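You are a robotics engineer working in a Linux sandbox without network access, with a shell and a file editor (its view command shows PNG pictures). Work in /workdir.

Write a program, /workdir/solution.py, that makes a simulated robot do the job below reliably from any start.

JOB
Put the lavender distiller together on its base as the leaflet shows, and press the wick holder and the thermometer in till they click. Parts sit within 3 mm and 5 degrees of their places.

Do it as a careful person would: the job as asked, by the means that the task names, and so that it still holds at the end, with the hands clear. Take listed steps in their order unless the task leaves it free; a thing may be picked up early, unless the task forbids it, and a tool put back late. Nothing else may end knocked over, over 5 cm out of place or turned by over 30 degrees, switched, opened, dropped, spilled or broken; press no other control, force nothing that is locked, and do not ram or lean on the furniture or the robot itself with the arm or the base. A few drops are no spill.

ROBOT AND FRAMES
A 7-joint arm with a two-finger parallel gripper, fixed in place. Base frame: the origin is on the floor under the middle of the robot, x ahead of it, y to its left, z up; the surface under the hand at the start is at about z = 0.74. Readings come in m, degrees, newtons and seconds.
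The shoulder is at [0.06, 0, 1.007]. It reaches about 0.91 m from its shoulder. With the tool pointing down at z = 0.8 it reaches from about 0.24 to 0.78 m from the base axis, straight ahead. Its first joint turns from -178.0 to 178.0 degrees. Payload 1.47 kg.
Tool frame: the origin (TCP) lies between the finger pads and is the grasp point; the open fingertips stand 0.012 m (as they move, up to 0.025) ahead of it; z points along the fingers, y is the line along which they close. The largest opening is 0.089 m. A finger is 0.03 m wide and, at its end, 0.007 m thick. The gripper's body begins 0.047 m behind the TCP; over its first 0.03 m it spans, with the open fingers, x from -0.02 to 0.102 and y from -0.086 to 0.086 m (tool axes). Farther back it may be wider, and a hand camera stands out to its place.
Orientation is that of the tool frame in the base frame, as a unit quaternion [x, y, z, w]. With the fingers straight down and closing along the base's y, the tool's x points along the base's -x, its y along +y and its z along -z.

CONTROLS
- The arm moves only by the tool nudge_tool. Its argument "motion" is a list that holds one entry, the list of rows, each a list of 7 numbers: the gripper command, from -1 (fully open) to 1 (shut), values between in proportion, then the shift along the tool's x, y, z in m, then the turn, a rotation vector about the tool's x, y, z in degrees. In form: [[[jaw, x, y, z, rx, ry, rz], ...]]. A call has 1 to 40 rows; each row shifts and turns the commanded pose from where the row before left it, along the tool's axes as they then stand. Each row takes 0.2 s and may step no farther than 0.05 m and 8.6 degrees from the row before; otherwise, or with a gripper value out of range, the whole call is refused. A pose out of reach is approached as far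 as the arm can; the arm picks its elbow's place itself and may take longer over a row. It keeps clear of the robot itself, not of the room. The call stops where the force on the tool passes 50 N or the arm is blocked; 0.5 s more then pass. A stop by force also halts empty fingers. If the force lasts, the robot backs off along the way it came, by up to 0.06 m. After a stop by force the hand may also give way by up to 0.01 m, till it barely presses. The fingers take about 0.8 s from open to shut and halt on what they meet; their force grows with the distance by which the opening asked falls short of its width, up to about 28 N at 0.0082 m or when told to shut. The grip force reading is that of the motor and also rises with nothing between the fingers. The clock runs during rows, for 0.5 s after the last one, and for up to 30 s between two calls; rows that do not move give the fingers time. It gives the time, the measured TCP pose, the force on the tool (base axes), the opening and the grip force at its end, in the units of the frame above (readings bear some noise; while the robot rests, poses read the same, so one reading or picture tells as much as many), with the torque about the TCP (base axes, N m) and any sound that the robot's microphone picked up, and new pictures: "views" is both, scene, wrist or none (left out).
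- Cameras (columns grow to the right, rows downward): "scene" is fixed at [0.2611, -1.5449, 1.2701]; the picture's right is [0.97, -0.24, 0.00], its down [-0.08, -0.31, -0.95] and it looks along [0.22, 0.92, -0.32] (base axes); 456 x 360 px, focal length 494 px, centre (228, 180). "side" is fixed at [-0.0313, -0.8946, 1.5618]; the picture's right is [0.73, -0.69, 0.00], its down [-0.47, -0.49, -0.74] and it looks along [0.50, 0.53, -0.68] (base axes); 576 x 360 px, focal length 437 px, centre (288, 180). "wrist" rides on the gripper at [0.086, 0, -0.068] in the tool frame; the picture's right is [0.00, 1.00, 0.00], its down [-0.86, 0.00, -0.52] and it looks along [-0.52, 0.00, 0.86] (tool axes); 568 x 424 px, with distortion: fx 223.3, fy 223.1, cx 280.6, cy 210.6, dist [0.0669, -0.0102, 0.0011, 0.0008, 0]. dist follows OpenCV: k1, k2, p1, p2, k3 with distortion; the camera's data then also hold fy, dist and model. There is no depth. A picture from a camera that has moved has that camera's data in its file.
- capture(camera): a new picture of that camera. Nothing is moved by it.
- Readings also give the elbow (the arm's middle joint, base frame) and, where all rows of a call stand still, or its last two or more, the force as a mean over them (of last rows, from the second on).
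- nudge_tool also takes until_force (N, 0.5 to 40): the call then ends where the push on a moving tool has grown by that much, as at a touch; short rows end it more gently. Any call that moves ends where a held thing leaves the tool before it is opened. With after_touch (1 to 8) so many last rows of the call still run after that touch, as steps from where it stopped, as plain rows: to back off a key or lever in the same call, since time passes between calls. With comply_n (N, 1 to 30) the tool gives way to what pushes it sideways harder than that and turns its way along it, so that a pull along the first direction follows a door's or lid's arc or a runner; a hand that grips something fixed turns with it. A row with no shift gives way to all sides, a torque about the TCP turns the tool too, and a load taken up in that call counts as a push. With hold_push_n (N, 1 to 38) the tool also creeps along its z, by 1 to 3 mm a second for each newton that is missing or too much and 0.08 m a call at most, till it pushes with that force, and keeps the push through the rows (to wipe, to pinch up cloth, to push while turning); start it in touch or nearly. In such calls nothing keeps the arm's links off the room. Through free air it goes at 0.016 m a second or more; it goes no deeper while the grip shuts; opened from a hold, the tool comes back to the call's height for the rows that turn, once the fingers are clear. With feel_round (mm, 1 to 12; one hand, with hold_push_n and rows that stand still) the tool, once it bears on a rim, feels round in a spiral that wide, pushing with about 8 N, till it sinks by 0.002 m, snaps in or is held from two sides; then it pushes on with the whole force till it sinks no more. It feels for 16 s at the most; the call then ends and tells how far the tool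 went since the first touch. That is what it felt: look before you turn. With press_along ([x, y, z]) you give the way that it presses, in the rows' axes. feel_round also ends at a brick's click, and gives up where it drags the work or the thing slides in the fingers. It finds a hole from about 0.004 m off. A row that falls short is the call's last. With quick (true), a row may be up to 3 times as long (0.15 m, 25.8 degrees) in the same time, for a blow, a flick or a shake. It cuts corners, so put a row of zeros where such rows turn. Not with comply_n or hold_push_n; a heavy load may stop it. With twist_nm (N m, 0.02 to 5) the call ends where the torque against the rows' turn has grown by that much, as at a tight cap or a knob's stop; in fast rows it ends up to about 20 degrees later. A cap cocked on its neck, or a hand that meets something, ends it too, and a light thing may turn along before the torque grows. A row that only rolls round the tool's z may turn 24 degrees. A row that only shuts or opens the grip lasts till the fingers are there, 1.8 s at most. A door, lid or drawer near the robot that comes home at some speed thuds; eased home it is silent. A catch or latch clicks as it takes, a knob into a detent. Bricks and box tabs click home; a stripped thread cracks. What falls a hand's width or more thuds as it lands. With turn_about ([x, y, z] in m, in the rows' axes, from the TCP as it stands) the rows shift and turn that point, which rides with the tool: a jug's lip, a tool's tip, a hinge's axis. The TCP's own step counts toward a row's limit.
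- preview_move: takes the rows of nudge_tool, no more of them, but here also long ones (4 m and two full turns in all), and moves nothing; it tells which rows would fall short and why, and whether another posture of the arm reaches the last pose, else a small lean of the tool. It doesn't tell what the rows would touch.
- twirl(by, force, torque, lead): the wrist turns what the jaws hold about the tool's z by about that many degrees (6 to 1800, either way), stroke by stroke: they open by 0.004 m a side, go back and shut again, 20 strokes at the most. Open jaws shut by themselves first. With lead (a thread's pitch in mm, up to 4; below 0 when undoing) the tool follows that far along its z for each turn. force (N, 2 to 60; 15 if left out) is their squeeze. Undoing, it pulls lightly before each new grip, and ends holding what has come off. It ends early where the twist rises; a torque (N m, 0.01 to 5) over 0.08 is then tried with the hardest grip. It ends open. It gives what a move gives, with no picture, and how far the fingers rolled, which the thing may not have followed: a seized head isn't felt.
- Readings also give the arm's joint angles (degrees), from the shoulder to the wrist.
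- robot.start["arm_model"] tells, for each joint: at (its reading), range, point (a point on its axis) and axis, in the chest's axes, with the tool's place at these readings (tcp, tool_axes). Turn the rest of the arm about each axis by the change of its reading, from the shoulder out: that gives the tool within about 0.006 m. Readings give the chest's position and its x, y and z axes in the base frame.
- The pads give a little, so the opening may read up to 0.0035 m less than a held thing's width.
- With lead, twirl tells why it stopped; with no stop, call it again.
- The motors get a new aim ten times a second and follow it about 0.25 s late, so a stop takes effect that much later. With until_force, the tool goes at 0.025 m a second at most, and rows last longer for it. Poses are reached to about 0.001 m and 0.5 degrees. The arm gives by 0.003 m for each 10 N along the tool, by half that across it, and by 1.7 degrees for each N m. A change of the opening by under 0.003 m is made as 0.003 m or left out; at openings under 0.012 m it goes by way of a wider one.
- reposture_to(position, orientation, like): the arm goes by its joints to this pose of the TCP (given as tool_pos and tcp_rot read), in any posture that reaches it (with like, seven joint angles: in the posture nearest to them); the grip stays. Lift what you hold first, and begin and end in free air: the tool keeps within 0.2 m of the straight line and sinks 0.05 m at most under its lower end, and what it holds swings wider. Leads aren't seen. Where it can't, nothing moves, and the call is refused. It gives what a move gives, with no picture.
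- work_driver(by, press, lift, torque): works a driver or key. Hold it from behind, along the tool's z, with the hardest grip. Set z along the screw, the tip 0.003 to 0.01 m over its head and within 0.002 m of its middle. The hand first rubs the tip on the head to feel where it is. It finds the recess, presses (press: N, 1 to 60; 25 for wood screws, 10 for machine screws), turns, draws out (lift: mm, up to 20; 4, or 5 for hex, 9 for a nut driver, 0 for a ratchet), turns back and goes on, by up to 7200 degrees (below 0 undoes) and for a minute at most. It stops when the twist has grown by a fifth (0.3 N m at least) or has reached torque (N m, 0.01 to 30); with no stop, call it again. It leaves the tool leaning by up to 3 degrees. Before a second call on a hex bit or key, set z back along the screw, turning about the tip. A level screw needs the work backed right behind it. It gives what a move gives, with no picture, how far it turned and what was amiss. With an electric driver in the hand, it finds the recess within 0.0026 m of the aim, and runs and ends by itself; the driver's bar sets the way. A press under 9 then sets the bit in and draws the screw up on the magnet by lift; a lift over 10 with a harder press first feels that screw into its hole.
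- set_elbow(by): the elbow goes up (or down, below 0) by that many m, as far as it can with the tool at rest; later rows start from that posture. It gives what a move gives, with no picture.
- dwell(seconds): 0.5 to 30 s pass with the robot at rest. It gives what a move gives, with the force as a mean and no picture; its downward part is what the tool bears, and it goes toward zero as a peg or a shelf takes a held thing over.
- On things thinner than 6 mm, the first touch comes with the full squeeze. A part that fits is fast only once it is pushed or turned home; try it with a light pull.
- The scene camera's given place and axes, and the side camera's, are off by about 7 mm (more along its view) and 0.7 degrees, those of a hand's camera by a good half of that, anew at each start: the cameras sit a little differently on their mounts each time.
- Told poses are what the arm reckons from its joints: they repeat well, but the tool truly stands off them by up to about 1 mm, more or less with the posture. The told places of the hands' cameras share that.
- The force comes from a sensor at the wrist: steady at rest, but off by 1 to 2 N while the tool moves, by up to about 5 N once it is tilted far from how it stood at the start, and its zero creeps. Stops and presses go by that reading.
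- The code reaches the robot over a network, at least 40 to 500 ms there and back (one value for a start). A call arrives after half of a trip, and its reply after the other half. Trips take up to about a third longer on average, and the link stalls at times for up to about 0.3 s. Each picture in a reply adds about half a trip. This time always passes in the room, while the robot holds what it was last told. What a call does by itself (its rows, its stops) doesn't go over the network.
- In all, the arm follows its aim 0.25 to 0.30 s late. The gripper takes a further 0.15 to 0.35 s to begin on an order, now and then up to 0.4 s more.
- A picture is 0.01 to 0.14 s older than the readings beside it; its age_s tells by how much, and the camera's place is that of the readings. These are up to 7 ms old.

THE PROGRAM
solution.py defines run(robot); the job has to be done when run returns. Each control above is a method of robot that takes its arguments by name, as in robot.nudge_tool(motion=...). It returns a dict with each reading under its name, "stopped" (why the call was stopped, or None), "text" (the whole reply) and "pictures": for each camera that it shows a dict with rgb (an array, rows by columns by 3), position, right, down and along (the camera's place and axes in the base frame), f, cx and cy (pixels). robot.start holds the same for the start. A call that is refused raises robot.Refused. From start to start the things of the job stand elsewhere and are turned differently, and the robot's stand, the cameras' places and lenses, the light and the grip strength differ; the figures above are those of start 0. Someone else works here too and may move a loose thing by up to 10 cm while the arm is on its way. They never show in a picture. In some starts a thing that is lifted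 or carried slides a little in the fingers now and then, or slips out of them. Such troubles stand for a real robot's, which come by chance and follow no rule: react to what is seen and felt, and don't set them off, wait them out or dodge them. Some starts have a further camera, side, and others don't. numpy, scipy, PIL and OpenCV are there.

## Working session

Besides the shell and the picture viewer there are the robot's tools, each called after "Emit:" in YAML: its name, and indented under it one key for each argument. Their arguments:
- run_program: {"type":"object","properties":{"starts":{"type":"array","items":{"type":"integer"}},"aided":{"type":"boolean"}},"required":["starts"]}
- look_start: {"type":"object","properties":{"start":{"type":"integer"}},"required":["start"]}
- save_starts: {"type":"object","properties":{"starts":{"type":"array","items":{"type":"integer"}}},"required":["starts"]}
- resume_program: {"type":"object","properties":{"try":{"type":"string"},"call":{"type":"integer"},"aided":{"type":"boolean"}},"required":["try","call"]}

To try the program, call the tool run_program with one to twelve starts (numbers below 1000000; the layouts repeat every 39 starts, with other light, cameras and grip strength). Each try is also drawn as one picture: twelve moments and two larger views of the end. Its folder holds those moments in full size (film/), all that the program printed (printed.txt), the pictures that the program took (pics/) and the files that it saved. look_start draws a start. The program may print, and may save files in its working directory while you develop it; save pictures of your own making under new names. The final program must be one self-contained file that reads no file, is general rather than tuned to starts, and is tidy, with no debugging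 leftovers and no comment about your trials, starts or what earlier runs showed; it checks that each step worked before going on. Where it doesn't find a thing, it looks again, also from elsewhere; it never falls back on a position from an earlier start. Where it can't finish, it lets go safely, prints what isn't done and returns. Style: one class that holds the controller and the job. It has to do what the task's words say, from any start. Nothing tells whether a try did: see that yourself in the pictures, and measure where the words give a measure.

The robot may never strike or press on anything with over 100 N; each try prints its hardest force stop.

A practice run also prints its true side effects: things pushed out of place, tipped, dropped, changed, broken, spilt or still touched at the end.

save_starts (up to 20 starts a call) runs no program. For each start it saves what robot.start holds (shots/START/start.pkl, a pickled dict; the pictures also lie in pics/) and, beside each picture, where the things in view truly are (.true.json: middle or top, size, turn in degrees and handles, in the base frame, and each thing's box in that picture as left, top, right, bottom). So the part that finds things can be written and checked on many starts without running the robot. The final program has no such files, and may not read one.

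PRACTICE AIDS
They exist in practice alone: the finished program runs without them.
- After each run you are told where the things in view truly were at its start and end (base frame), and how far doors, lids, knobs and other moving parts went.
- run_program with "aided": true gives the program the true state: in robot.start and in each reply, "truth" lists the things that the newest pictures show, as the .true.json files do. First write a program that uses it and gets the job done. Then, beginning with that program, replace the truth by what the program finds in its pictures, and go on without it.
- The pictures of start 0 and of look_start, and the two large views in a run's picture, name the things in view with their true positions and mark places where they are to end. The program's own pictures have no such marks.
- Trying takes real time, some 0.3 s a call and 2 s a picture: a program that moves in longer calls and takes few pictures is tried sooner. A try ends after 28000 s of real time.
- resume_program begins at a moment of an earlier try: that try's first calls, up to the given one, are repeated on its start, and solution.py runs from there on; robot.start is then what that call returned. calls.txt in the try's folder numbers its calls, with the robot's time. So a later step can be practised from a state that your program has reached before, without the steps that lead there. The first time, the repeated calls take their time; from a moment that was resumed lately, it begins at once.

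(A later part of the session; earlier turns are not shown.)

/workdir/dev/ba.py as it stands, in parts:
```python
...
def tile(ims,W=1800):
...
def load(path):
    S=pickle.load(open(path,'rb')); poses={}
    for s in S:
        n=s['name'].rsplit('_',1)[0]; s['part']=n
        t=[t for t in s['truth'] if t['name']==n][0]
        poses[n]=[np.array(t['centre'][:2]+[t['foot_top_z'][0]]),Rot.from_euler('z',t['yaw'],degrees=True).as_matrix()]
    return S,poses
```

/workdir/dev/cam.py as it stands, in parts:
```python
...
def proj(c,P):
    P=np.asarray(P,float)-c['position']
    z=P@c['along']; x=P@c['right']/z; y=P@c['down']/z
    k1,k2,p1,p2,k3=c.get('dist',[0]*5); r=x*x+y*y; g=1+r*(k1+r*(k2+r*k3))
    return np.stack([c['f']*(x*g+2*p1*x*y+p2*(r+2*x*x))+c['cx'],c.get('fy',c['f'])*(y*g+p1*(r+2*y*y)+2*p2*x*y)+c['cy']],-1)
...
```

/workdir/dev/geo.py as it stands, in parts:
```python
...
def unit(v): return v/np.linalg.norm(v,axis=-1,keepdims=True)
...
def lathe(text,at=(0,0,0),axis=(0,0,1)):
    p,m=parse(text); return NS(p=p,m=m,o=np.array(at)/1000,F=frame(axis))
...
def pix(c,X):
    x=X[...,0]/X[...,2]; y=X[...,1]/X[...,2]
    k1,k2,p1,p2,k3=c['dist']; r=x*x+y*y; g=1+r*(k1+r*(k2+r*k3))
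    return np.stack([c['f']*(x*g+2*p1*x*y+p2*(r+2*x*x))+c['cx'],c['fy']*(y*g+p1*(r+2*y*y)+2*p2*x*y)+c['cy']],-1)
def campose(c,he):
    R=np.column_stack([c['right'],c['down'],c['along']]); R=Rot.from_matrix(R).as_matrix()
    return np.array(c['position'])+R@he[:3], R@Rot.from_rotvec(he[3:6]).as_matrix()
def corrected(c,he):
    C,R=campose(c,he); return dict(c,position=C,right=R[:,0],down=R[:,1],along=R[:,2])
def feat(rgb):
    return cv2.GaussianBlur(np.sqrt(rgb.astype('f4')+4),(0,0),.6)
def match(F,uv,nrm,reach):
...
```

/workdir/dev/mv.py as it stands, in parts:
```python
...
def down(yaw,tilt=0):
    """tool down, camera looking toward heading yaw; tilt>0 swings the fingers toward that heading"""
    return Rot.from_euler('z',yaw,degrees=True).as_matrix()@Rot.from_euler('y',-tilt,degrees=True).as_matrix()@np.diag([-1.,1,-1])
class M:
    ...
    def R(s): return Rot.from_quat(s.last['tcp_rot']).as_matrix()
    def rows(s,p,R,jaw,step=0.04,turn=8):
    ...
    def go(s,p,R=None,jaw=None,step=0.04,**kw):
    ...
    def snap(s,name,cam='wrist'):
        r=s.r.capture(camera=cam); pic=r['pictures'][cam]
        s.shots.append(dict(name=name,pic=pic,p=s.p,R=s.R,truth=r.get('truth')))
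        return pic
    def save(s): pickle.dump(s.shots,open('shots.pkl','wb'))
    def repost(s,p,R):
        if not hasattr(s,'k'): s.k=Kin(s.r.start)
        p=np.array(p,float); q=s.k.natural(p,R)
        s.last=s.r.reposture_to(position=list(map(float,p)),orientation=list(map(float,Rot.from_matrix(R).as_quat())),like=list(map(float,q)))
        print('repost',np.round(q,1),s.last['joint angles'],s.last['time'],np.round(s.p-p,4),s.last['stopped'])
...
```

View /workdir/pics/sec.png

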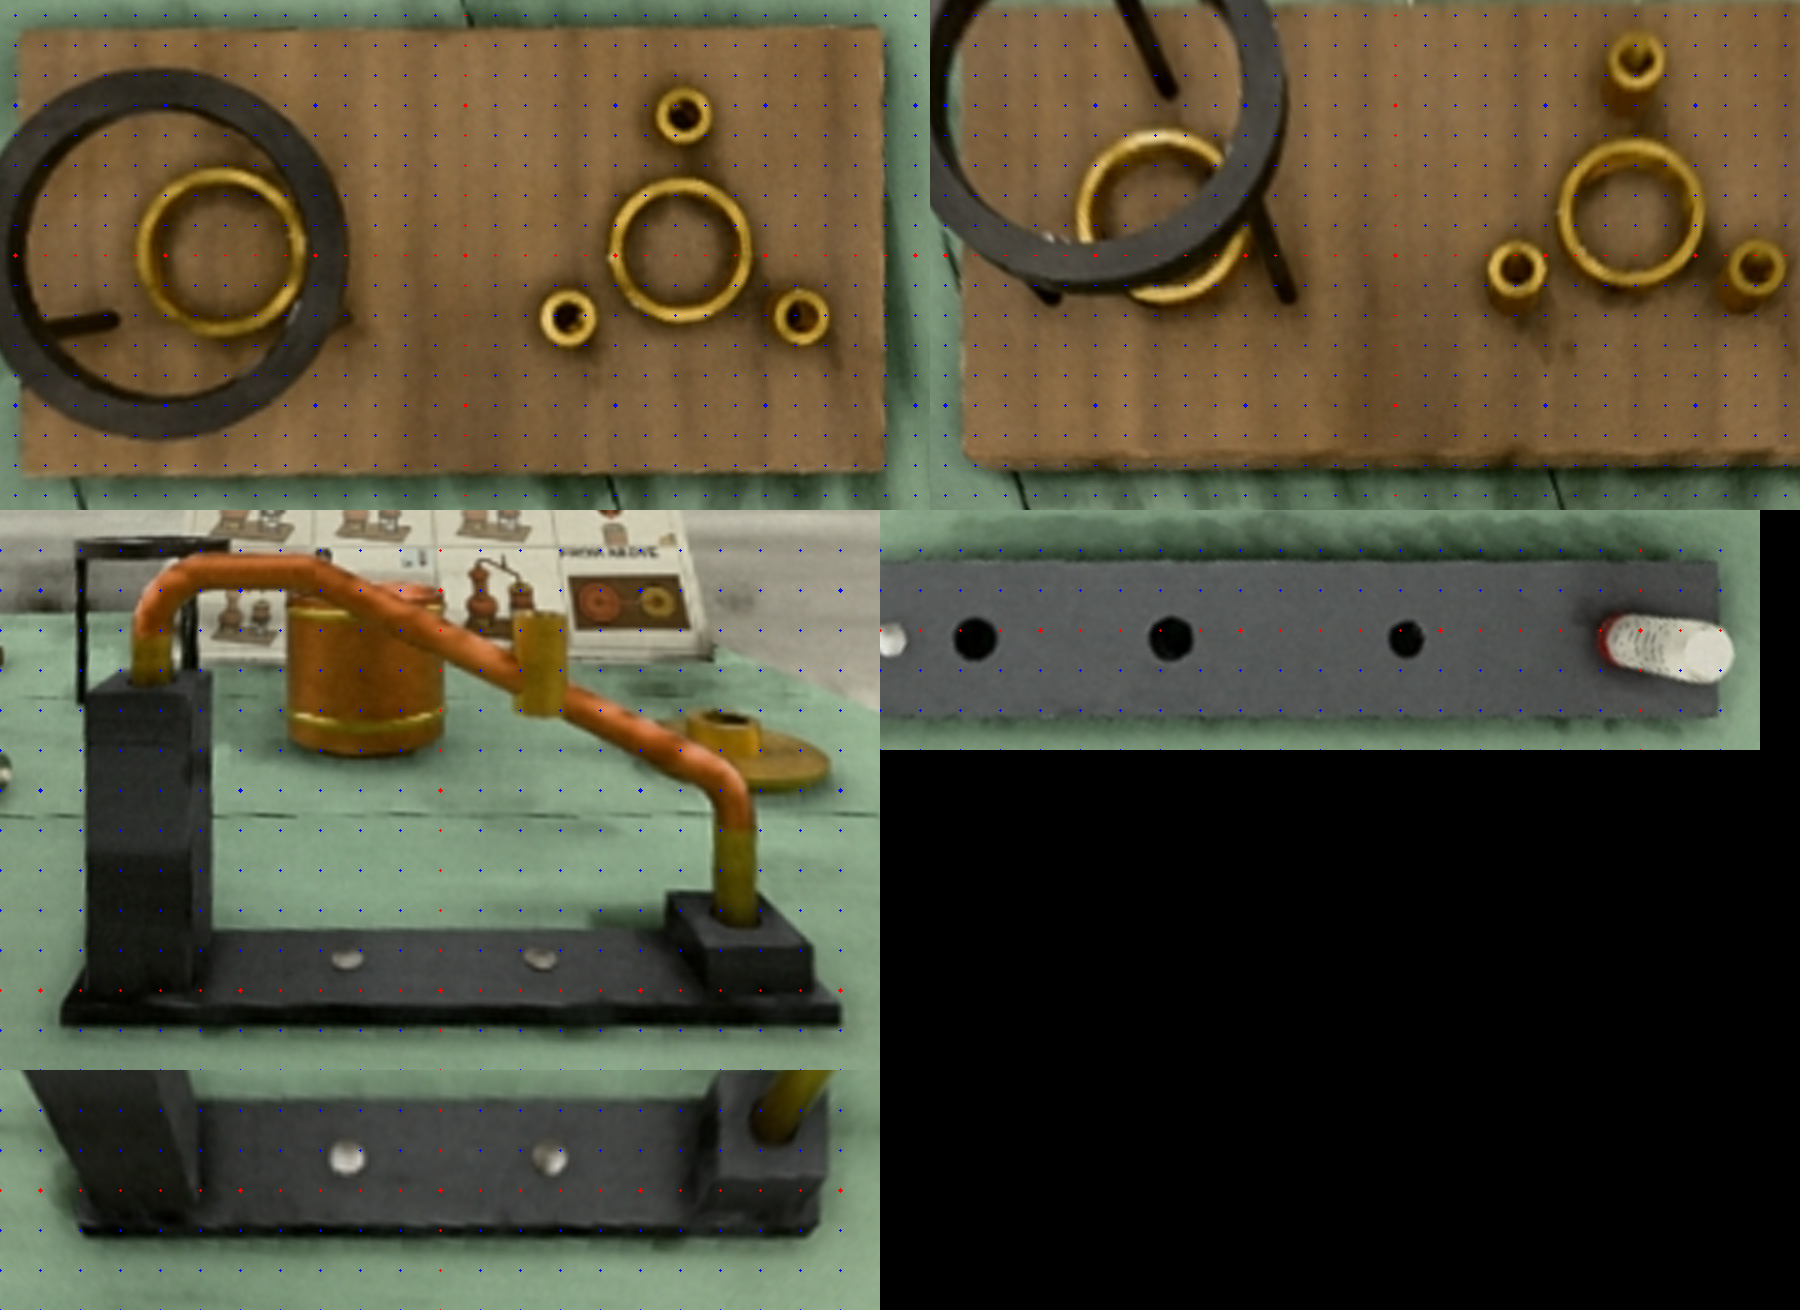

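View /workdir/pics/sec2.png

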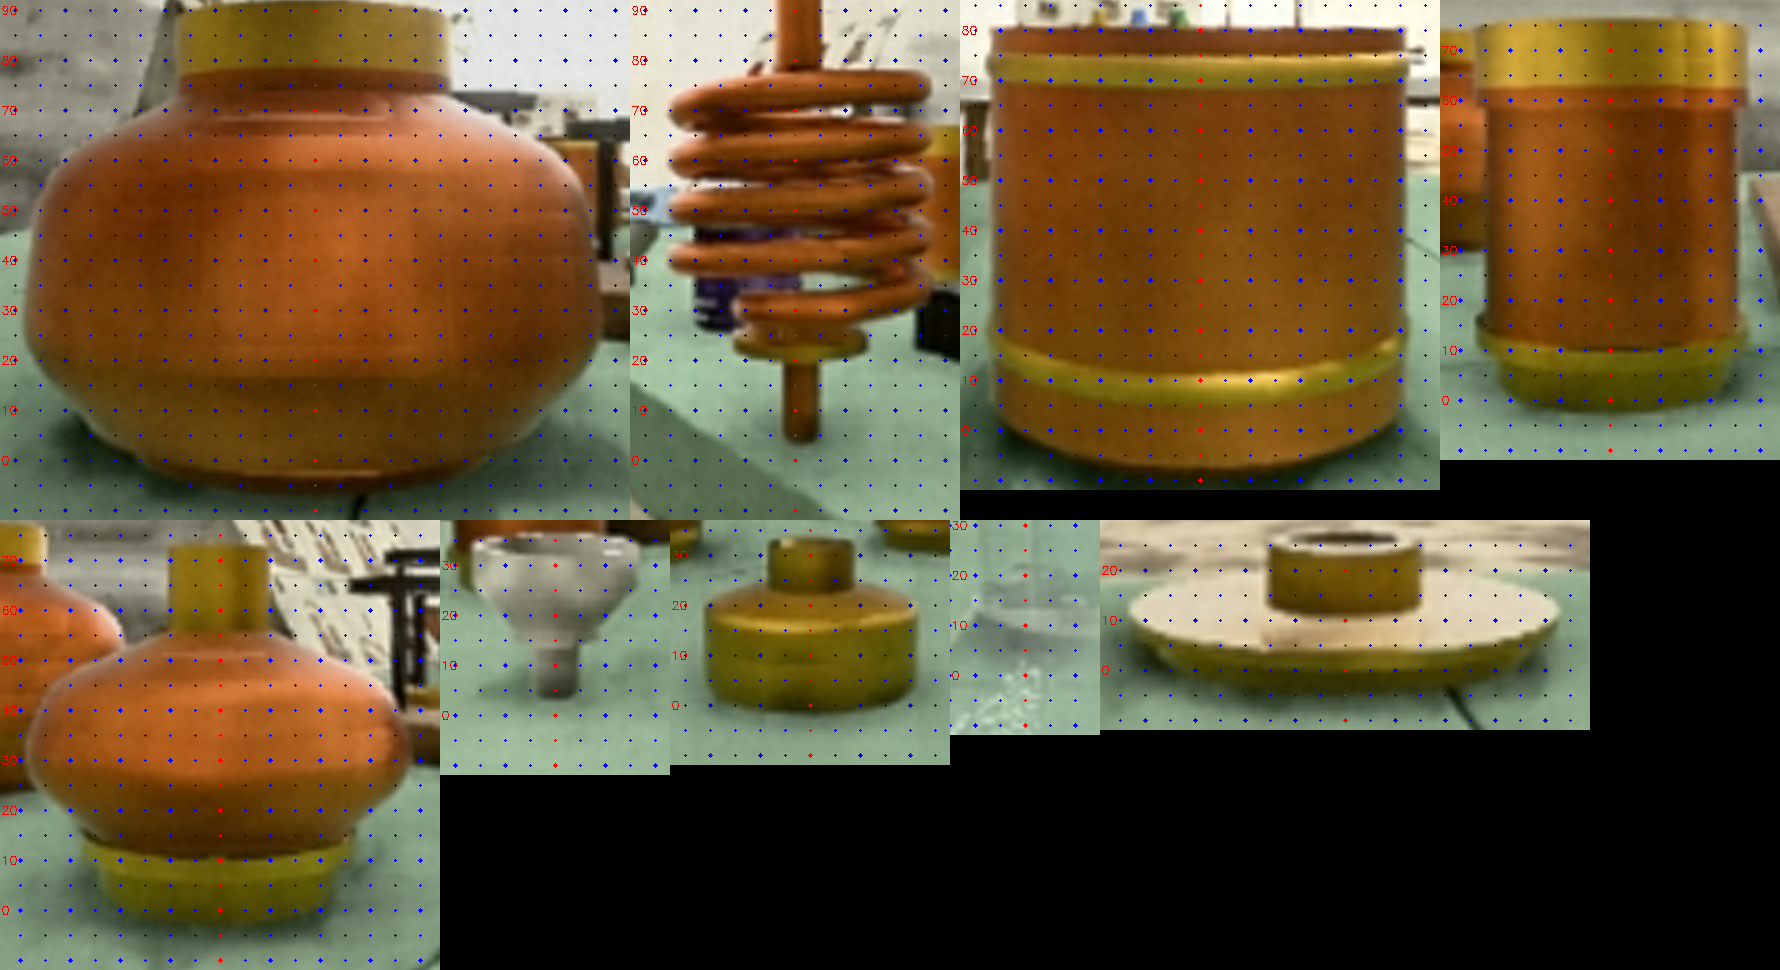

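```bash
cd /workdir/dev; cat >> geo.py <<'E'
_hits,_edges=hits,edges
def box(m,lo,hi): return NS(lo=np.array(lo)/1000,hi=np.array(hi)/1000,m=[m],p=None)
def hits(L,C,D):
    if L.p is not None: return _hits(L,C,D)
    with np.errstate(all='ignore'):
        a,b=(L.lo-C)/D,(L.hi-C)/D
    t0,t1=np.minimum(a,b).max(1),np.maximum(a,b).min(1)
    return np.where((t0<=t1)&(t0>0),t0,np.inf)
def edges(L,C,step=.0015):
    if L.p is not None: return _edges(L,C,step)
    out=[]
    for a in range(3):
        b,c=(a+1)%3,(a+2)%3; n=max(1,int((L.hi[a]-L.lo[a])/step/2))
        for sb in (-1,1):
            for sc in (-1,1):
                P=np.zeros((n,3));N=np.zeros((n,3)); N[:,b]=sb;N[:,c]=sc
                P=np.where(N>0,L.hi,L.lo); P[:,a]=L.lo[a]+(np.arange(n)+.5)/n*(L.hi[a]-L.lo[a])
                out.append((P,np.tile(np.eye(3)[a],(n,1)),N,np.zeros(n,int),np.zeros(n),N))
    return [np.concatenate(x) for x in zip(*out)]
def rod(m,a,b,r):
    d=np.subtract(b,a); l=np.linalg.norm(d)
    L=lathe(f'{m} {r},0 {r},{l}',a,d); L.open=True; return L
E
cat > ba2.py <<'E'
from ba import *
def bundle(S,models,poses,hes,shape=(),move=(),reaches=(8,8,6,5,4,3,3,2,2,2),shape_from=4,viewsig=.0004):
    n=6*len(hes); idx={}
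    for k in poses: idx[k]=n;n+=6
    sidx={}; oidx={}
    for k in shape:
        for j,L in enumerate(models[k]):
            if L.p is None: sidx[k,j]=n; n+=6
            else: sidx[k,j]=n; n+=2*len(L.p)
            if k in move and L.p is not None: oidx[k,j]=n; n+=3
    val=lambda L: np.r_[L.lo,L.hi] if L.p is None else L.p.ravel()
    p0={(k,j):val(models[k][j]).copy() for k,j in sidx}
    for s in S: s.setdefault('dv',np.zeros(3)); s['vi']=n; n+=3; s.setdefault('F',feat(s['pic']['rgb']))
    for it,reach in enumerate(reaches):
        H=np.zeros((n,n));g=np.zeros(n);res=[]
        for s in S:
            c=s['pic']; h=6*s['run']; C,Rc=campose(c,hes[s['run']]); C=C+s['dv']
            for k in s['parts']:
                key=(s['run'],k); t,R=poses[key]; Cm=(C-t)@R
                for j,L in enumerate(models[k]):
                    P,T,N,I,Sh,E=edges(L,Cm)
                    D=P+N*.0003-Cm; vis=np.min([hits(M,Cm,D) for M in models[k]],0)>.999
                    if hasattr(L,'open'): vis&=Sh>0
                    W=P@R.T+t; X=(W-C)@Rc; uv=pix(c,X)
                    vis&=(X[:,2]>.02)&(uv[:,0]>6)&(uv[:,0]<561)&(uv[:,1]>6)&(uv[:,1]<390)&~((uv[:,1]>245)&(np.abs(uv[:,0]-276)>80))
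                    if vis.sum()<3: continue
                    W,X,uv,T,I,Sh,E=W[vis],X[vis],uv[vis],T[vis],I[vis],Sh[vis],E[vis]
                    tg=unit(pix(c,X+1e-5*T@R.T@Rc)-uv); nr=tg[:,::-1]*[1,-1]
                    d,w=match(s['F'],uv,nr,reach)
                    if it==len(reaches)-1: s.setdefault('uv',[]).append(np.c_[uv,w])
                    Jx=np.stack([((pix(c,X+1e-5*e)-uv)*nr).sum(1)/1e-5 for e in np.eye(3)],1); Jw=Jx@Rc.T
                    J=np.zeros((len(d),n)); J[:,h:h+3]=-Jx; J[:,h+3:h+6]=-np.cross(X,Jx)
                    J[:,idx[key]:idx[key]+3]=Jw; J[:,idx[key]+3:idx[key]+6]=np.cross(W-t,Jw); J[:,s['vi']:s['vi']+3]=-Jw
                    if (k,j) in sidx and it>=shape_from:
                        b=sidx[k,j]
                        if L.p is None: J[:,b:b+3]=(Jw@R)*(E<0); J[:,b+3:b+6]=(Jw@R)*(E>0)
                        else:
                            jr=(Jw*(E@R.T)).sum(1); jz=Jw@(R@L.F[:,2]); ii=np.arange(len(d)); I2=np.minimum(I+1,len(L.p)-1)
                            J[ii,b+2*I]+=jr*(1-Sh);J[ii,b+2*I+1]+=jz*(1-Sh);J[ii,b+2*I2]+=jr*Sh;J[ii,b+2*I2+1]+=jz*Sh
                    if (k,j) in oidx and it>=2: J[:,oidx[k,j]:oidx[k,j]+3]=Jw@R@L.F*[1,1,0]
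                    w=w/(1+(d/(reach*.3))**2)
                    nz=np.flatnonzero(np.abs(J).sum(0)); J=J[:,nz]
                    H[np.ix_(nz,nz)]+=J.T@(J*w[:,None]); g[nz]+=J.T@(w*d); res.append(d[w>.1])
        pr=np.full(n,1/.002**2)
        for i,he in enumerate(hes):
            pr[6*i:6*i+3]=1/.005**2; pr[6*i+3:6*i+6]=1/.01**2; g[6*i:6*i+6]-=pr[6*i:6*i+6]*he
        for k in poses: pr[idx[k]:idx[k]+6]=[1e3,1e3,1e14,1e10,1e10,1e1]
        for s in S:
            v=viewsig/3 if it>=3 else 1e-6
            pr[s['vi']:s['vi']+3]=1/v**2; g[s['vi']:s['vi']+3]-=s['dv']/v**2
        for (k,j),b in sidx.items():
            L=models[k][j]; m=len(val(L)); pr[b:b+m]=1/.001**2; g[b:b+m]-=(val(L)-p0[k,j])/.001**2
            if L.p is None: continue
            q=p0[k,j].reshape(-1,2)
            for i in range(len(L.p)):
                if q[i,1]==0 and L.o[2]==0: pr[b+2*i+1]=1e13
                for a in (0,1):
                    for i2 in ([i+1] if i+1<len(q) else [0]):
                      if abs(q[i,a]-q[i2,a])<1e-9:
                        u,v=b+2*i+a,b+2*i2+a; H[u,u]+=1e11;H[v,v]+=1e11;H[u,v]-=1e11;H[v,u]-=1e11
        x=np.linalg.solve(H+np.diag(pr),g)
        for i,he in enumerate(hes): he+=x[6*i:6*i+6]
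        for k in poses:
            poses[k][0]=poses[k][0]+x[idx[k]:idx[k]+3]; poses[k][1]=Rot.from_rotvec(x[idx[k]+3:idx[k]+6]).as_matrix()@poses[k][1]
        for s in S: s['dv']=s['dv']+x[s['vi']:s['vi']+3]
        for (k,j),b in sidx.items():
            L=models[k][j]
            if L.p is None: L.lo=L.lo+x[b:b+3]; L.hi=L.hi+x[b+3:b+6]
            else: L.p=L.p+x[b:b+2*len(L.p)].reshape(-1,2)*(L.p[:,:1]>1e-4)
        for (k,j),b in oidx.items(): L=models[k][j]; L.o=L.o+L.F@x[b:b+3]
        res=np.concatenate(res)
    print('res',len(res),np.median(np.abs(res)).round(3),[((he[:3]*1e3).round(2),np.degrees(he[3:6]).round(2)) for he in hes],'dv',np.std([s['dv'] for s in S],0)*1e3)
def show(models):
    for k in models:
        print(k)
        for L in models[k]:
            if L.p is None: print('   box',(L.lo*1e3).round(1),(L.hi*1e3).round(1))
            else: print('  ',(L.o*1e3).round(1) if L.o.any() else '',' '.join(('' if i and i<len(L.m) and L.m[i]==L.m[i-1] or i==len(L.m) else '')+'%.1f,%.1f'%tuple(p*1e3) for i,p in enumerate(L.p)))
def overlay(s,k=3,pad=8):
    uv=np.concatenate(s['uv']); a=np.maximum(uv[:,:2].min(0).astype(int)-pad,0); b=uv[:,:2].max(0).astype(int)+pad
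    im=s['pic']['rgb'][a[1]:b[1],a[0]:b[0],::-1]; k=300/max(im.shape[:2]) if k is None else k
    im=cv2.resize(im,None,fx=k,fy=k,interpolation=cv2.INTER_CUBIC)
    for u,v,w in uv: cv2.circle(im,(int((u-a[0]+.5)*k),int((v-a[1]+.5)*k)),0,(255,0,0) if w>.1 else (0,0,255),-1)
    return im
E
cat > m3.py <<'E'
from ba2 import *
S=[];poses={}
for r,p in enumerate(('006_start0','007_start39')):
    s_,P=load(f'../runs/{p}/shots.pkl')
    for s in s_: s['run']=r
    S+=s_; poses.update({(r,k):v for k,v in P.items()})
def tri(r,x=0,a0=90): return [(x+r*np.cos(a),r*np.sin(a)) for a in np.radians([a0,a0+120,a0+240])]
models={
'distiller base':[box('w',(-145,-75,0),(145,75,14)),lathe('d 39,66 50,66 50,72 39,72 39,66',(-80,0,0)),lathe('b 27,14 27,18 23,18 23,14',(-80,0,0)),lathe('b 23,14 23,18 19,18 19,14',(70,0,0))]+[lathe('b 8.5,14 8.5,26 5,26 5,14',(x,y,0)) for x,y in tri(42,70)]+[rod('d',(x,y,14),(x,y,66),3) for x,y in tri(45,-80)],
'small funnel':[lathe('s 4,0 4,10 9,10 17,24 17,31 15.4,31 15.4,26.6')],
'cooler stand':[lathe('d 35.5,94 48,94 48,102 35.5,102 35.5,94')]+[rod('d',(x,y,0),(x,y,94),3) for x,y in tri(42)],
'sieve plate':[lathe('s 24,0 24,2 5.5,2 5.5,21 0,21')],
'spirit burner':[lathe('b 21.5,0 21.5,16 9,20 9,29 5.8,29 5.8,19')],
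'bucket lid':[lathe('b 37.5,0 37.5,5 43,5 43,8.3 16,8.3 16,21.5 11,21.5 11,0')],
'lavender basket':[lathe('p 18.6,0 18.6,36 s 23.6,36 23.6,38 19,38 p 5.5,38 s 5.5,56 0,56')],
'oil flask':[lathe('p 18,5 18,22')],
'copper pot':[lathe('c 36,0 50,11 57,24 55.5,39 52,50 41,61 27,67 27,73 b 27,85 24.5,85 24.5,73 c 21,73')],
'copper column':[lathe('b 23.5,0 23.5,8 27,8 27,11 c 25,11 25,56 27.5,56 27.5,59 b 27.5,72 24.8,72 24.8,59 c 20,59')],
'onion helmet':[lathe('b 23.5,0 23.5,8 27,8 27,11 c 26,11 35,20 38.5,27 36,37 26,47 10,53 b 10,70 7,70 7,55')],
'cooling bucket':[lathe('c 41,4 41,12 b 42,14 41,16 c 41,68 b 42,70 41,72 c 41,78 38.5,78 38.5,8')],
'copper worm':[lathe('c 0,0 3.5,0 3.5,16 b 13,16 13,21 c 4.5,21'),lathe('c 4.5,75 4.5,98 b 10,98 10,115 7,115 7,100')],
'thermometer':[lathe('r 6,10 6,15 s 6,52 0,52')],
'swan neck':[lathe('b 6.5,64 6.5,89 4,89 4,78',(25,0,0)),lathe('b 5,72 5,84',(-75,0,0)),lathe('b 5,12 5,35',(75,0,0)),rod('c',(-62,0,102),(-34,0,102),5),rod('c',(-28,0,100),(17,0,78),5),rod('c',(33,0,70),(67,0,52),5)],
}
for L in models['swan neck'][1:3]: L.open=True
for s in S: s['parts']=[s['part']] if s['part'] in models and 'rack' not in s['name'] else []
for s in S:
    if (s['run'],s['name']) in ((1,'cooling bucket_low'),): s['parts']=[]
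P={k:v for k,v in poses.items() if k[1] in models}
hes=[np.load('he6.npy'),np.zeros(6)]
bundle(S,models,P,hes,shape=models,move=('distiller base','cooler stand','swan neck'),reaches=(9,9,8,6,5,4,4,4,3,3,3,3,2,2,2),shape_from=4)
show(models)
for k in P: print(k,P[k][0].round(4),round(np.degrees(np.arctan2(P[k][1][1,0],P[k][1][0,0])),1),end='; ')
pickle.dump((S,models,P,hes),open('ba.pkl','wb'))
sel=[s for s in S if 'uv' in s and s['part'] in ('distiller base','swan neck','cooler stand')]
cv2.imwrite('../pics/sec.png',tile([overlay(s,None) for s in sel]))
E
time python3 m3.py
```

```text
res 34442 0.294 [(array([2.12, 1.36, 1.07]), array([-0.06,  0.26, -0.56])), (array([ 0.45, -3.76, -3.13]), array([0.2 , 0.14, 0.02]))] dv [0.11358844 0.11595918 0.10996057]
distiller base
   box [-144.2  -74.3   -1.7] [144.2  74.3  14.2]
   [-75.1  -0.    0. ] 39.6,64.1 49.7,64.1 49.7,71.1 39.6,71.1 39.6,64.1
   [-75.4   0.    0. ] 26.8,15.0 26.8,19.8 23.9,19.8 23.9,15.0
   [74.9  0.   0. ] 23.0,15.2 23.0,20.3 19.6,20.3 19.6,15.2
   [74.7 42.9  0. ] 8.4,15.6 8.4,27.4 5.1,27.4 5.1,15.6
   [ 37.6 -21.4   0. ] 8.5,15.5 8.5,27.3 5.1,27.3 5.1,15.5
   [112.  -21.5   0. ] 8.4,15.6 8.4,27.1 5.2,27.1 5.2,15.6
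   [-75.   44.6  14. ] 3.1,0.0 3.1,52.0
   [-113.7  -22.3   14. ] 3.1,-0.0 3.1,52.0
   [-36.4 -22.4  14. ] 3.1,0.0 3.1,52.0
small funnel
    4.1,-0.0 4.1,10.7 7.1,10.7 17.1,22.8 17.1,30.9 15.3,30.9 15.3,31.0
cooler stand
   [0.2 0.1 0. ] 35.8,91.4 47.6,91.4 47.6,101.3 35.8,101.3 35.8,91.4
   [ 0.1 42.8  0. ] 2.9,0.0 2.9,94.0
   [-37.  -21.6   0. ] 2.9,0.0 2.9,94.0
   [ 36.8 -21.3   0. ] 3.0,0.0 3.0,94.0
sieve plate
    23.8,0.0 23.8,2.0 5.2,2.0 5.2,20.5 0.0,21.0
spirit burner
    21.5,0.0 21.5,15.5 9.0,19.8 9.0,28.4 5.8,28.4 5.8,18.0
bucket lid
    37.3,-0.0 37.3,5.1 42.9,5.1 42.9,8.3 16.0,8.3 16.0,21.1 11.2,21.1 11.2,0.0
lavender basket
    18.0,0.0 18.0,37.6 23.7,37.6 23.7,37.9 18.9,37.9 5.2,37.9 5.2,55.3 0.0,56.0
oil flask
    18.0,8.1 18.0,24.9
copper pot
    35.8,0.0 48.9,10.6 56.3,22.5 55.2,39.1 53.1,50.8 41.4,61.2 27.6,68.6 27.6,72.6 27.6,84.4 25.0,84.4 25.0,72.4 19.5,72.4
copper column
    23.2,-0.0 23.2,8.1 27.6,8.1 27.6,11.9 25.5,11.9 25.5,55.3 28.0,55.3 28.0,59.3 28.0,71.3 25.1,71.3 25.1,58.3 20.3,58.3
onion helmet
    22.8,0.0 22.8,8.4 27.5,8.4 27.5,12.2 26.2,12.2 34.4,20.8 38.1,26.3 34.9,40.5 25.5,45.9 10.4,52.4 10.4,69.1 8.0,69.1 8.0,55.6
cooling bucket
    41.5,4.6 41.5,16.7 42.3,17.6 40.9,17.4 40.9,69.0 42.4,70.0 41.7,72.4 41.7,77.0 39.0,77.0 39.0,7.2
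copper worm
    0.0,0.0 3.5,-0.0 3.5,17.7 13.2,17.7 13.2,20.7 4.0,20.7
    4.4,74.9 4.4,97.5 10.3,97.5 10.3,114.4 7.9,114.4 8.0,100.3
thermometer
    6.3,11.3 6.3,15.9 6.3,50.8 0.0,52.0
swan neck
   [25.6  0.   0. ] 6.9,64.9 6.9,89.4 4.4,89.4 4.4,78.2
   [-73.8   0.5   0. ] 4.9,72.0 4.9,84.0
   [75.3 -0.6  0. ] 4.6,12.0 4.6,35.0
   [-62.    0.2 100.4] 4.9,0.0 4.9,28.0
   [-29.1   0.   97.8] 4.7,-0.0 4.7,50.1
   [32.  -0.  68.1] 4.8,0.0 4.8,38.5
(0, 'distiller base') [ 0.6009 -0.1077  0.74  ] -16.6; (0, 'spirit burner') [0.3359 0.2487 0.74  ] -67.9; (0, 'oil flask') [ 0.3302 -0.3392  0.74  ] -68.8; (0, 'small funnel') [0.3263 0.1433 0.74  ] -128.3; (0, 'cooler stand') [ 0.6231 -0.3614  0.74  ] 16.3; (0, 'copper pot') [0.7392 0.0921 0.74  ] -68.7; (0, 'sieve plate') [0.4227 0.2724 0.74  ] -174.9; (0, 'copper column') [0.4317 0.0619 0.74  ] -59.3; (0, 'lavender basket') [0.3325 0.0231 0.74  ] 10.9; (0, 'onion helmet') [0.5    0.1692 0.74  ] 94.5; (0, 'cooling bucket') [ 0.5459 -0.4945  0.74  ] 172.3; (0, 'copper worm') [ 0.2838 -0.1154  0.74  ] 123.0; (0, 'bucket lid') [ 0.5053 -0.6636  0.74  ] -135.7; (0, 'swan neck') [ 0.3445 -0.5135  0.746 ] -89.8; (0, 'thermometer') [ 0.3794 -0.2396  0.75  ] -90.0; (1, 'distiller base') [ 0.6028 -0.1087  0.74  ] -16.7; (1, 'swan neck') [ 0.346  -0.5142  0.746 ] -89.8; (1, 'thermometer') [ 0.38 -0.24  0.75] -90.0; (1, 'copper pot') [0.6453 0.1006 0.74  ] -68.8; (1, 'onion helmet') [0.502  0.1686 0.74  ] 93.8; (1, 'copper column') [0.4348 0.0614 0.74  ] -59.2; (1, 'cooling bucket') [ 0.546 -0.495  0.74 ] 172.0; (1, 'bucket lid') [ 0.4653 -0.7152  0.74  ] -133.1; (1, 'copper worm') [ 0.2866 -0.1132  0.74  ] 123.0; (1, 'small funnel') [0.3274 0.1438 0.74  ] -127.9; (1, 'spirit burner') [0.3382 0.2481 0.74  ] -68.0; 
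real	0m12.650s
user	0m12.103s
sys	0m1.019s
```

View /workdir/pics/sec.png

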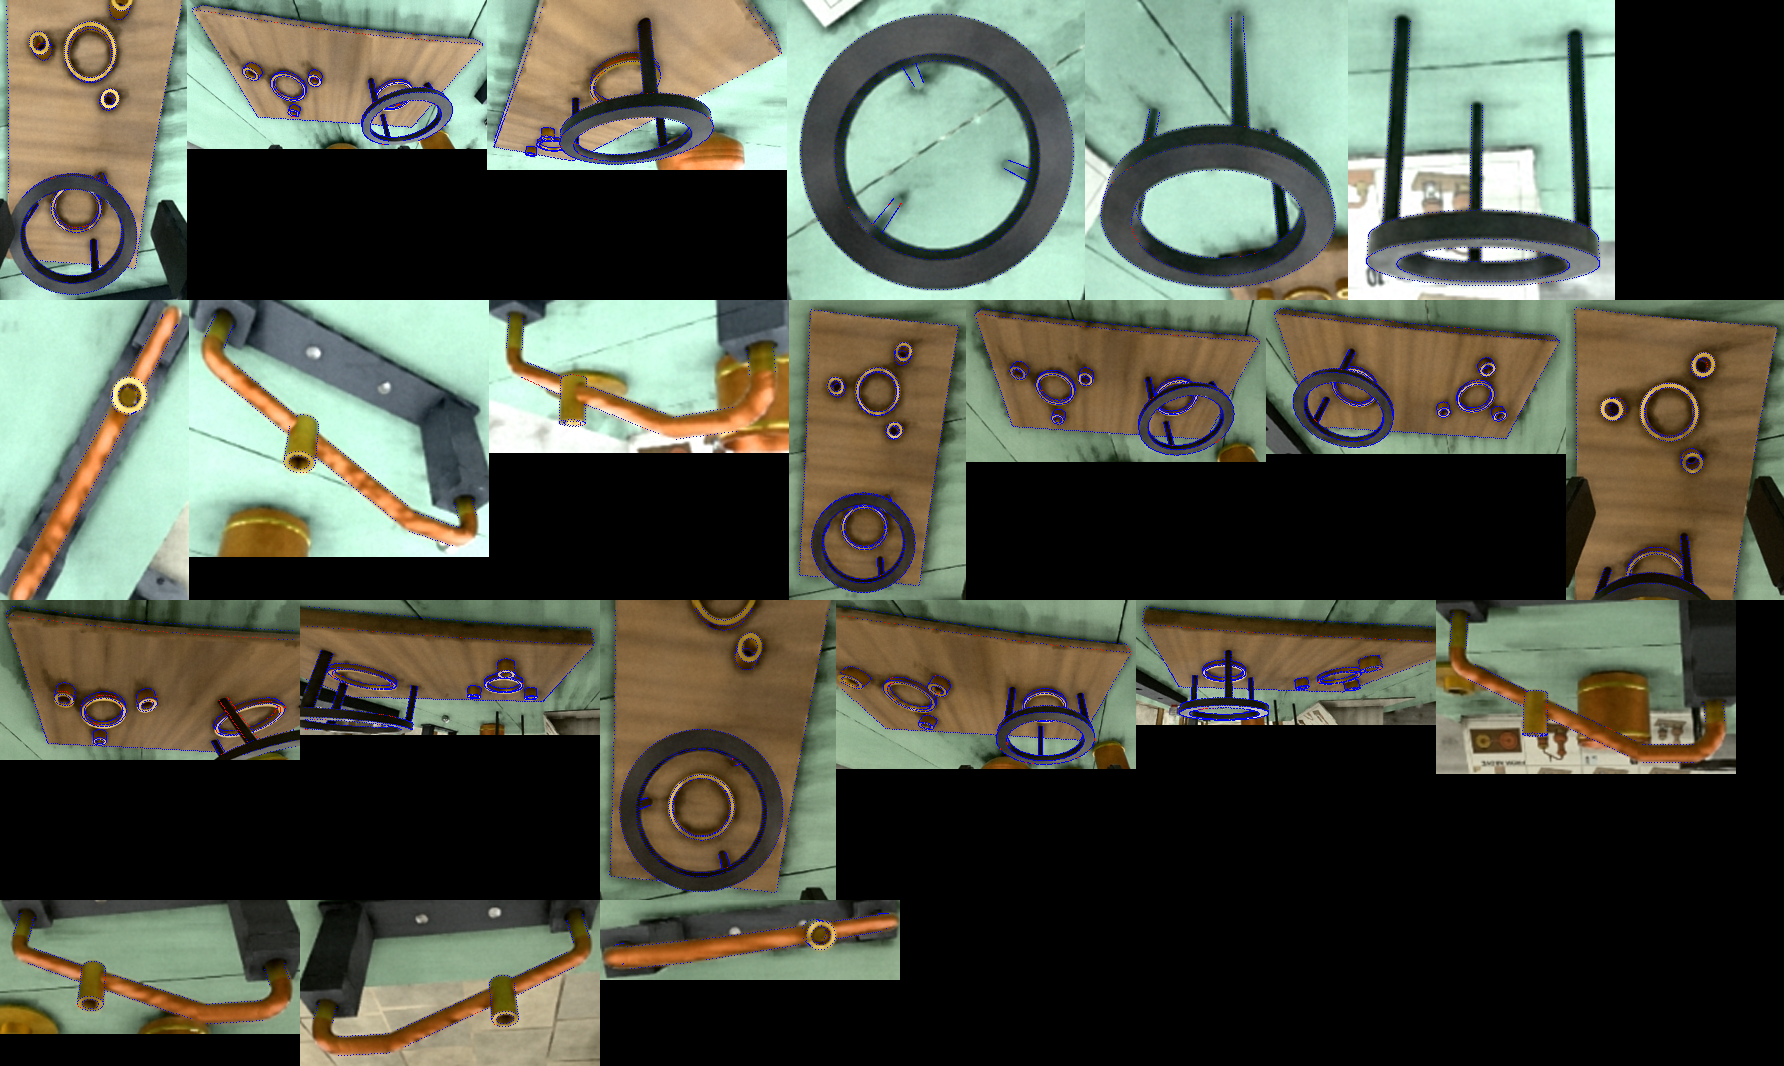

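```bash
cd /workdir; (cd dev; python3 - <<'E'
from ba2 import *
import io,contextlib
S,models,P,hes=pickle.load(open('ba.pkl','rb'))
f=io.StringIO()
with contextlib.redirect_stdout(f): show(models)
open('measured_dims.txt','w').write(f.getvalue())
E
)
cat > dev/e1.py <<'E'
def run(robot):
    m=M(robot)
    m.repost([0.45,-0.1,1.05],down(170))
    m.go([0.5,0.38,1.0],down(220))
    m.go([0.5,0.38,.80])
    for j in (-1,-.6,-.25,.2,.55,.75,1):
        m.jaw=j
        m.last=robot.nudge_tool(motion=[[[j,0,0,0,0,0,0]]]); print(j,m.last['gripper_width'],m.last['grasp_force'],m.last['time'],m.p)
        m.snap('jaw%.2f'%j)
    for j,step,f in ((1,.001,3),(.55,.002,3),(-.25,.0005,2),(-1,.005,3)):
        m.go([0.5,0.38,.772],jaw=j)
        m.last=robot.nudge_tool(motion=[[[j,0,0,step,0,0,0]]*min(40,int(.03/step))],until_force=f)
        print(m.last['text'].split('joint angles')[0], m.last['stopped'])
        m.last=robot.dwell(seconds=.5); print(m.p,m.last['ft_force'])
        m.last=robot.nudge_tool(motion=[[[j,0,0,0,0,0,0]]*3]); print(m.p,m.last['ft_force'])
        m.last=robot.nudge_tool(motion=[[[j,0,0,0,0,0,0]]*3]); print(m.p,m.last['ft_force'])
        m.last=robot.nudge_tool(motion=[[[j,0,0,-.001,0,0,0]]]); print(m.p,m.last['ft_force'])
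        m.go([0.5,0.38,.79])
    m.go([0.5,0.38,.8],down(220,-30),jaw=.55); m.go([0.5,0.38,.775])
    m.last=robot.nudge_tool(motion=[m.rows(m.p-[0,0,.02],m.R,m.jaw,.0006)],until_force=2); print(m.p,m.last['ft_force'],m.last['stopped'])
    m.go([0.5,0.38,.8]); m.go([0.5,0.38,.8],down(220));m.go([0.5,0.38,.768])
    m.last=robot.nudge_tool(motion=[[[m.jaw,0,0,0,0,0,0]]*15],hold_push_n=8); print(m.last['text'])
    m.go([0.5,0.38,.8])
    m.save()
E
cat dev/kin.py dev/mv.py dev/e1.py > solution.py
```

```text
(no output)
```

Emit:
run_program:
  starts: [0]

```text
start 0: the program ran to its end; ended at 67 s after 53 calls; force stops 0; side effects: none; picture: runs/008_start0/film.png
truly, at the start (base frame, m): distiller base middle [0.602, -0.109, 0.776], turned -17.0 degrees; spirit burner middle [0.337, 0.248, 0.754], turned -68.0 degrees; oil flask middle [0.331, -0.34, 0.768], turned -69.0 degrees; small funnel middle [0.327, 0.143, 0.755], turned -128.0 degrees; cooler stand middle [0.624, -0.362, 0.791], turned 16.0 degrees; copper pot middle [0.644, 0.1, 0.782], turned -69.0 degrees; sieve plate middle [0.424, 0.272, 0.75], turned -175.0 degrees; copper column middle [0.433, 0.061, 0.776], turned -59.0 degrees; lavender basket middle [0.333, 0.022, 0.768], turned 11.0 degrees; onion helmet middle [0.501, 0.168, 0.775], turned 94.0 degrees; cooling bucket middle [0.546, -0.495, 0.779], turned 172.0 degrees; copper worm middle [0.285, -0.116, 0.797], turned 123.0 degrees; bucket lid middle [0.505, -0.664, 0.751], turned -134.0 degrees; swan neck middle [0.345, -0.515, 0.8], turned -90.0 degrees; wick holder middle [0.471, -0.332, 0.749], turned 73.0 degrees; thermometer middle [0.38, -0.24, 0.776], turned -90.0 degrees
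truly, at the end (base frame, m): distiller base middle [0.602, -0.109, 0.776], turned -17.0 degrees; spirit burner middle [0.337, 0.248, 0.754], turned -68.0 degrees; oil flask middle [0.331, -0.34, 0.768], turned -69.0 degrees; small funnel middle [0.327, 0.143, 0.755], turned -128.0 degrees; cooler stand middle [0.624, -0.362, 0.791], turned 16.0 degrees; copper pot middle [0.644, 0.1, 0.782], turned -69.0 degrees; sieve plate middle [0.424, 0.272, 0.75], turned -175.0 degrees; copper column middle [0.433, 0.061, 0.776], turned -59.0 degrees; lavender basket middle [0.333, 0.022, 0.768], turned 11.0 degrees; onion helmet middle [0.501, 0.168, 0.775], turned 94.0 degrees; cooling bucket middle [0.546, -0.495, 0.779], turned 172.0 degrees; copper worm middle [0.285, -0.116, 0.797], turned 123.0 degrees; bucket lid middle [0.505, -0.664, 0.751], turned -134.0 degrees; swan neck middle [0.345, -0.515, 0.8], turned -90.0 degrees; wick holder middle [0.471, -0.332, 0.749], turned 73.0 degrees; thermometer middle [0.38, -0.24, 0.776], turned -90.0 degrees
idth: 0.056
grasp_force: 0.2
 stopped in row 24: the force on the tool changed by as much as was asked; the commanded pose now lies on the row's line, as far along as the tool got
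[0.4997 0.3797 0.7619] [0.0, -0.3, 0.0]
[0.4997 0.3797 0.7619] [0.1, -0.2, -0.1]
[0.4997 0.3797 0.7619] [0.1, -0.2, -0.2]
[0.4998 0.3797 0.7631] [0.2, -0.2, -0.4]
go [0.5  0.38 0.79] err 0.0003 0.00 None [0.1, -0.3, -0.6] 0.056 [21.1, 36.3, 22.9, 100.0, -18.3, 47.5, 12.5]
go [0.5   0.38  0.772] err 0.0007 0.00 None [0.1, -0.4, -0.3] 0.0888 [21.7, 38.2, 22.1, 100.1, -19.2, 45.5, 13.2]
time: 49.4
tool_pos: [0.4996, 0.3807, 0.7523]
tcp_rot: [0.94, 0.342, -0.001, 0.001]
ft_force: [0.3, -0.9, 0.2]
moment: [0.11, 0.06, 0.01]
gripper_width: 0.0888
grasp_force: 0.0
 stopped in row 6: the force on the tool changed by as much as was asked; the commanded pose now lies on the row's line, as far along as the tool got
[0.4995 0.3808 0.7523] [0.4, -0.6, -0.1]
[0.4995 0.3808 0.7523] [0.4, -0.6, 0.0]
[0.4995 0.3808 0.7523] [0.4, -0.4, 0.0]
[0.5001 0.3798 0.7533] [0.0, -0.4, -0.5]
go [0.5  0.38 0.79] err 0.0003 0.00 None [0.3, -0.7, -0.3] 0.0888 [21.4, 36.2, 22.6, 100.1, -18.1, 47.4, 12.5]
go [0.5  0.38 0.8 ] err 0.0011 0.34 None [0.6, -0.2, 1.2] 0.0196 [33.5, 25.7, 2.0, 126.3, -37.3, -2.4, 32.5]
go [0.5   0.38  0.775] err 0.0009 0.11 None [0.7, -0.6, 0.6] 0.0196 [38.7, 29.8, -4.0, 125.3, -38.0, -6.4, 34.4]
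[0.4992 0.3802 0.7693] [0.6, -0.5, 1.2] stopped in row 10: the force on the tool changed by as much as was asked; the commanded pose now lies on the row's line, as far along as the tool got
go [0.5  0.38 0.8 ] err 0.0012 0.11 None [0.7, -0.5, 1.2] 0.0196 [33.3, 25.8, 2.1, 126.2, -37.3, -2.3, 32.4]
go [0.5  0.38 0.8 ] err 0.0017 0.20 None [0.1, -0.5, -0.4] 0.0196 [19.5, 35.7, 25.0, 99.8, -18.9, 48.8, 13.0]
go [0.5   0.38  0.768] err 0.0017 0.16 None [0.3, -0.4, 0.1] 0.0196 [20.3, 38.7, 23.5, 100.2, -20.4, 45.3, 13.8]
time: 66.1
tool_pos: [0.5003, 0.3796, 0.7653]
tcp_rot: [0.94, 0.341, 0.0, -0.001]
ft_force: [-2.9, -3.6, 7.8]
mean force: [-2.74, -3.3, 7.35]
moment: [-0.01, 0.12, -0.01]
gripper_width: 0.0196
grasp_force: 0.0
joint angles: [20.5, 39.2, 23.3, 100.1, -20.6, 44.9, 14.0]
elbow: [0.261, 0.0971, 1.203]
joints allow a turn about the tool's z of: [210.0, -210.0]
chest position: [-0.0002, -0.0001, 1.007]
chest axes: [[1.0, 0.0, 0.0002], [0.0, 1.0, 0.0002], [-0.0002, -0.0002, 1.0]]
go [0.5  0.38 0.8 ] err 0.0048 0.00 None [0.4, -0.3, -0.4] 0.0196 [19.7, 36.0, 24.5, 100.1, -18.9, 48.1, 13.0]
```

```bash
cd /workdir; head -42 runs/008_start0/printed.txt | cut -c1-150 | grep -v -e tcp_rot -e moment -e grasp_force; cd dev; python3 - <<'E'
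from ba2 import *
S=pickle.load(open('../runs/008_start0/shots.pkl','rb')); he=np.array([2.12e-3,1.36e-3,1.07e-3,*np.radians([-.06,.26,-.56])])
ims=[]
for s,w in zip(S,(.0888,.072,.056,.0355,.0196,.01,0)):
    im=np.ascontiguousarray(s['pic']['rgb'][150:,:,::-1]); im=cv2.convertScaleAbs(np.sqrt(im/255.)*255); c=corrected(s['pic'],he)
    a=np.sqrt(.055**2-(w/2-.009)**2)-.03
    for sg in (-1,1):
        P=np.array([[.015,w/2,a-.038],[.015,w/2,a],[-.015,w/2,a],[-.015,w/2+.007,a],[.015,w/2+.007,a],[.015,w/2+.016,a-.038]])*[1,sg,1]
        uv=cam.proj(c,P@s['R'].T+s['p'])-[0,150]
        cv2.polylines(im,[(uv*16).astype(np.int32)],False,(0,0,255),1,cv2.LINE_AA,4)
    ims.append(im)
cv2.imwrite('../pics/sec.png',tile([ims[i] for i in (0,1,2,3,4,6)]))
E
```

```text
repost [-14.4 -14.9   0.  118.8  -0.   76.1  -4.4] [-15.1, -14.7, 0.5, 118.5, 0.3, 76.3, -4.6] 3.6 [ 0.0003 -0.0006 -0.0002] None
go [0.5  0.38 1.  ] err 0.0024 0.29 None [0.3, -0.4, 0.0] 0.0888 [18.5, 23.6, 28.8, 83.7, -11.6, 75.8, 8.1]
go [0.5  0.38 0.8 ] err 0.0012 0.15 None [0.6, 0.2, 0.5] 0.0888 [20.4, 35.5, 23.8, 99.5, -18.2, 49.1, 12.5]
-1 0.0888 0.0 9.2 [0.5001 0.3799 0.8   ]
-0.6 0.0708 0.1 10.5 [0.5002 0.3799 0.8   ]
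-0.25 0.056 0.0 11.8 [0.5002 0.3799 0.8   ]
0.2 0.036 0.0 13.3 [0.5002 0.3799 0.8   ]
0.55 0.02 0.1 14.6 [0.5002 0.3799 0.8   ]
0.75 0.0108 0.1 15.8 [0.5002 0.3799 0.8   ]
1 0.0 22.9 17.1 [0.5002 0.3799 0.8   ]
go [0.5   0.38  0.772] err 0.0012 0.00 None [0.1, -0.1, 0.1] 0.0 [21.2, 38.3, 22.6, 100.0, -19.6, 45.8, 13.3]
time: 20.8
tool_pos: [0.5004, 0.3797, 0.7642]
ft_force: [-0.1, -0.1, 0.7]
gripper_width: 0.0
 stopped in row 11: the force on the tool changed by as much as was asked; the commanded pose now lies on the row's line, as far along as the tool got
[0.5004 0.3797 0.7642] [0.1, -0.1, 0.4]
[0.5004 0.3798 0.7642] [0.1, -0.1, 0.3]
[0.5004 0.3798 0.7642] [0.1, 0.0, 0.3]
[0.5005 0.3796 0.7655] [0.3, -0.1, -0.3]
go [0.5  0.38 0.79] err 0.0010 0.11 None [0.1, -0.4, -0.4] 0.0 [20.9, 36.3, 23.2, 100.1, -18.6, 47.6, 12.8]
go [0.5   0.38  0.772] err 0.0010 0.11 None [0.1, -0.3, 0.0] 0.02 [21.3, 38.3, 22.4, 100.0, -19.5, 45.7, 13.2]
time: 29.0
tool_pos: [0.5009, 0.3797, 0.7654]
ft_force: [0.0, -0.2, 0.3]
gripper_width: 0.02
 stopped in row 5: the force on the tool changed by as much as was asked; the commanded pose now lies on the row's line, as far along as the tool got
[0.5009 0.3796 0.7654] [-0.1, -0.3, 0.3]
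[0.5009 0.3796 0.7654] [-0.2, -0.3, 0.3]
[0.5009 0.3796 0.7654] [-0.3, -0.4, 0.2]
[0.501  0.3795 0.7663] [0.0, -0.4, 0.1]
go [0.5  0.38 0.79] err 0.0007 0.00 None [0.2, -0.4, -0.2] 0.02 [21.0, 36.3, 23.1, 100.0, -18.5, 47.6, 12.7]
go [0.5   0.38  0.772] err 0.0004 0.00 None [0.3, -0.3, -0.2] 0.056 [21.5, 38.2, 22.3, 100.2, -19.3, 45.5, 13.2]
time: 40.8
tool_pos: [0.4996, 0.3797, 0.7619]
```

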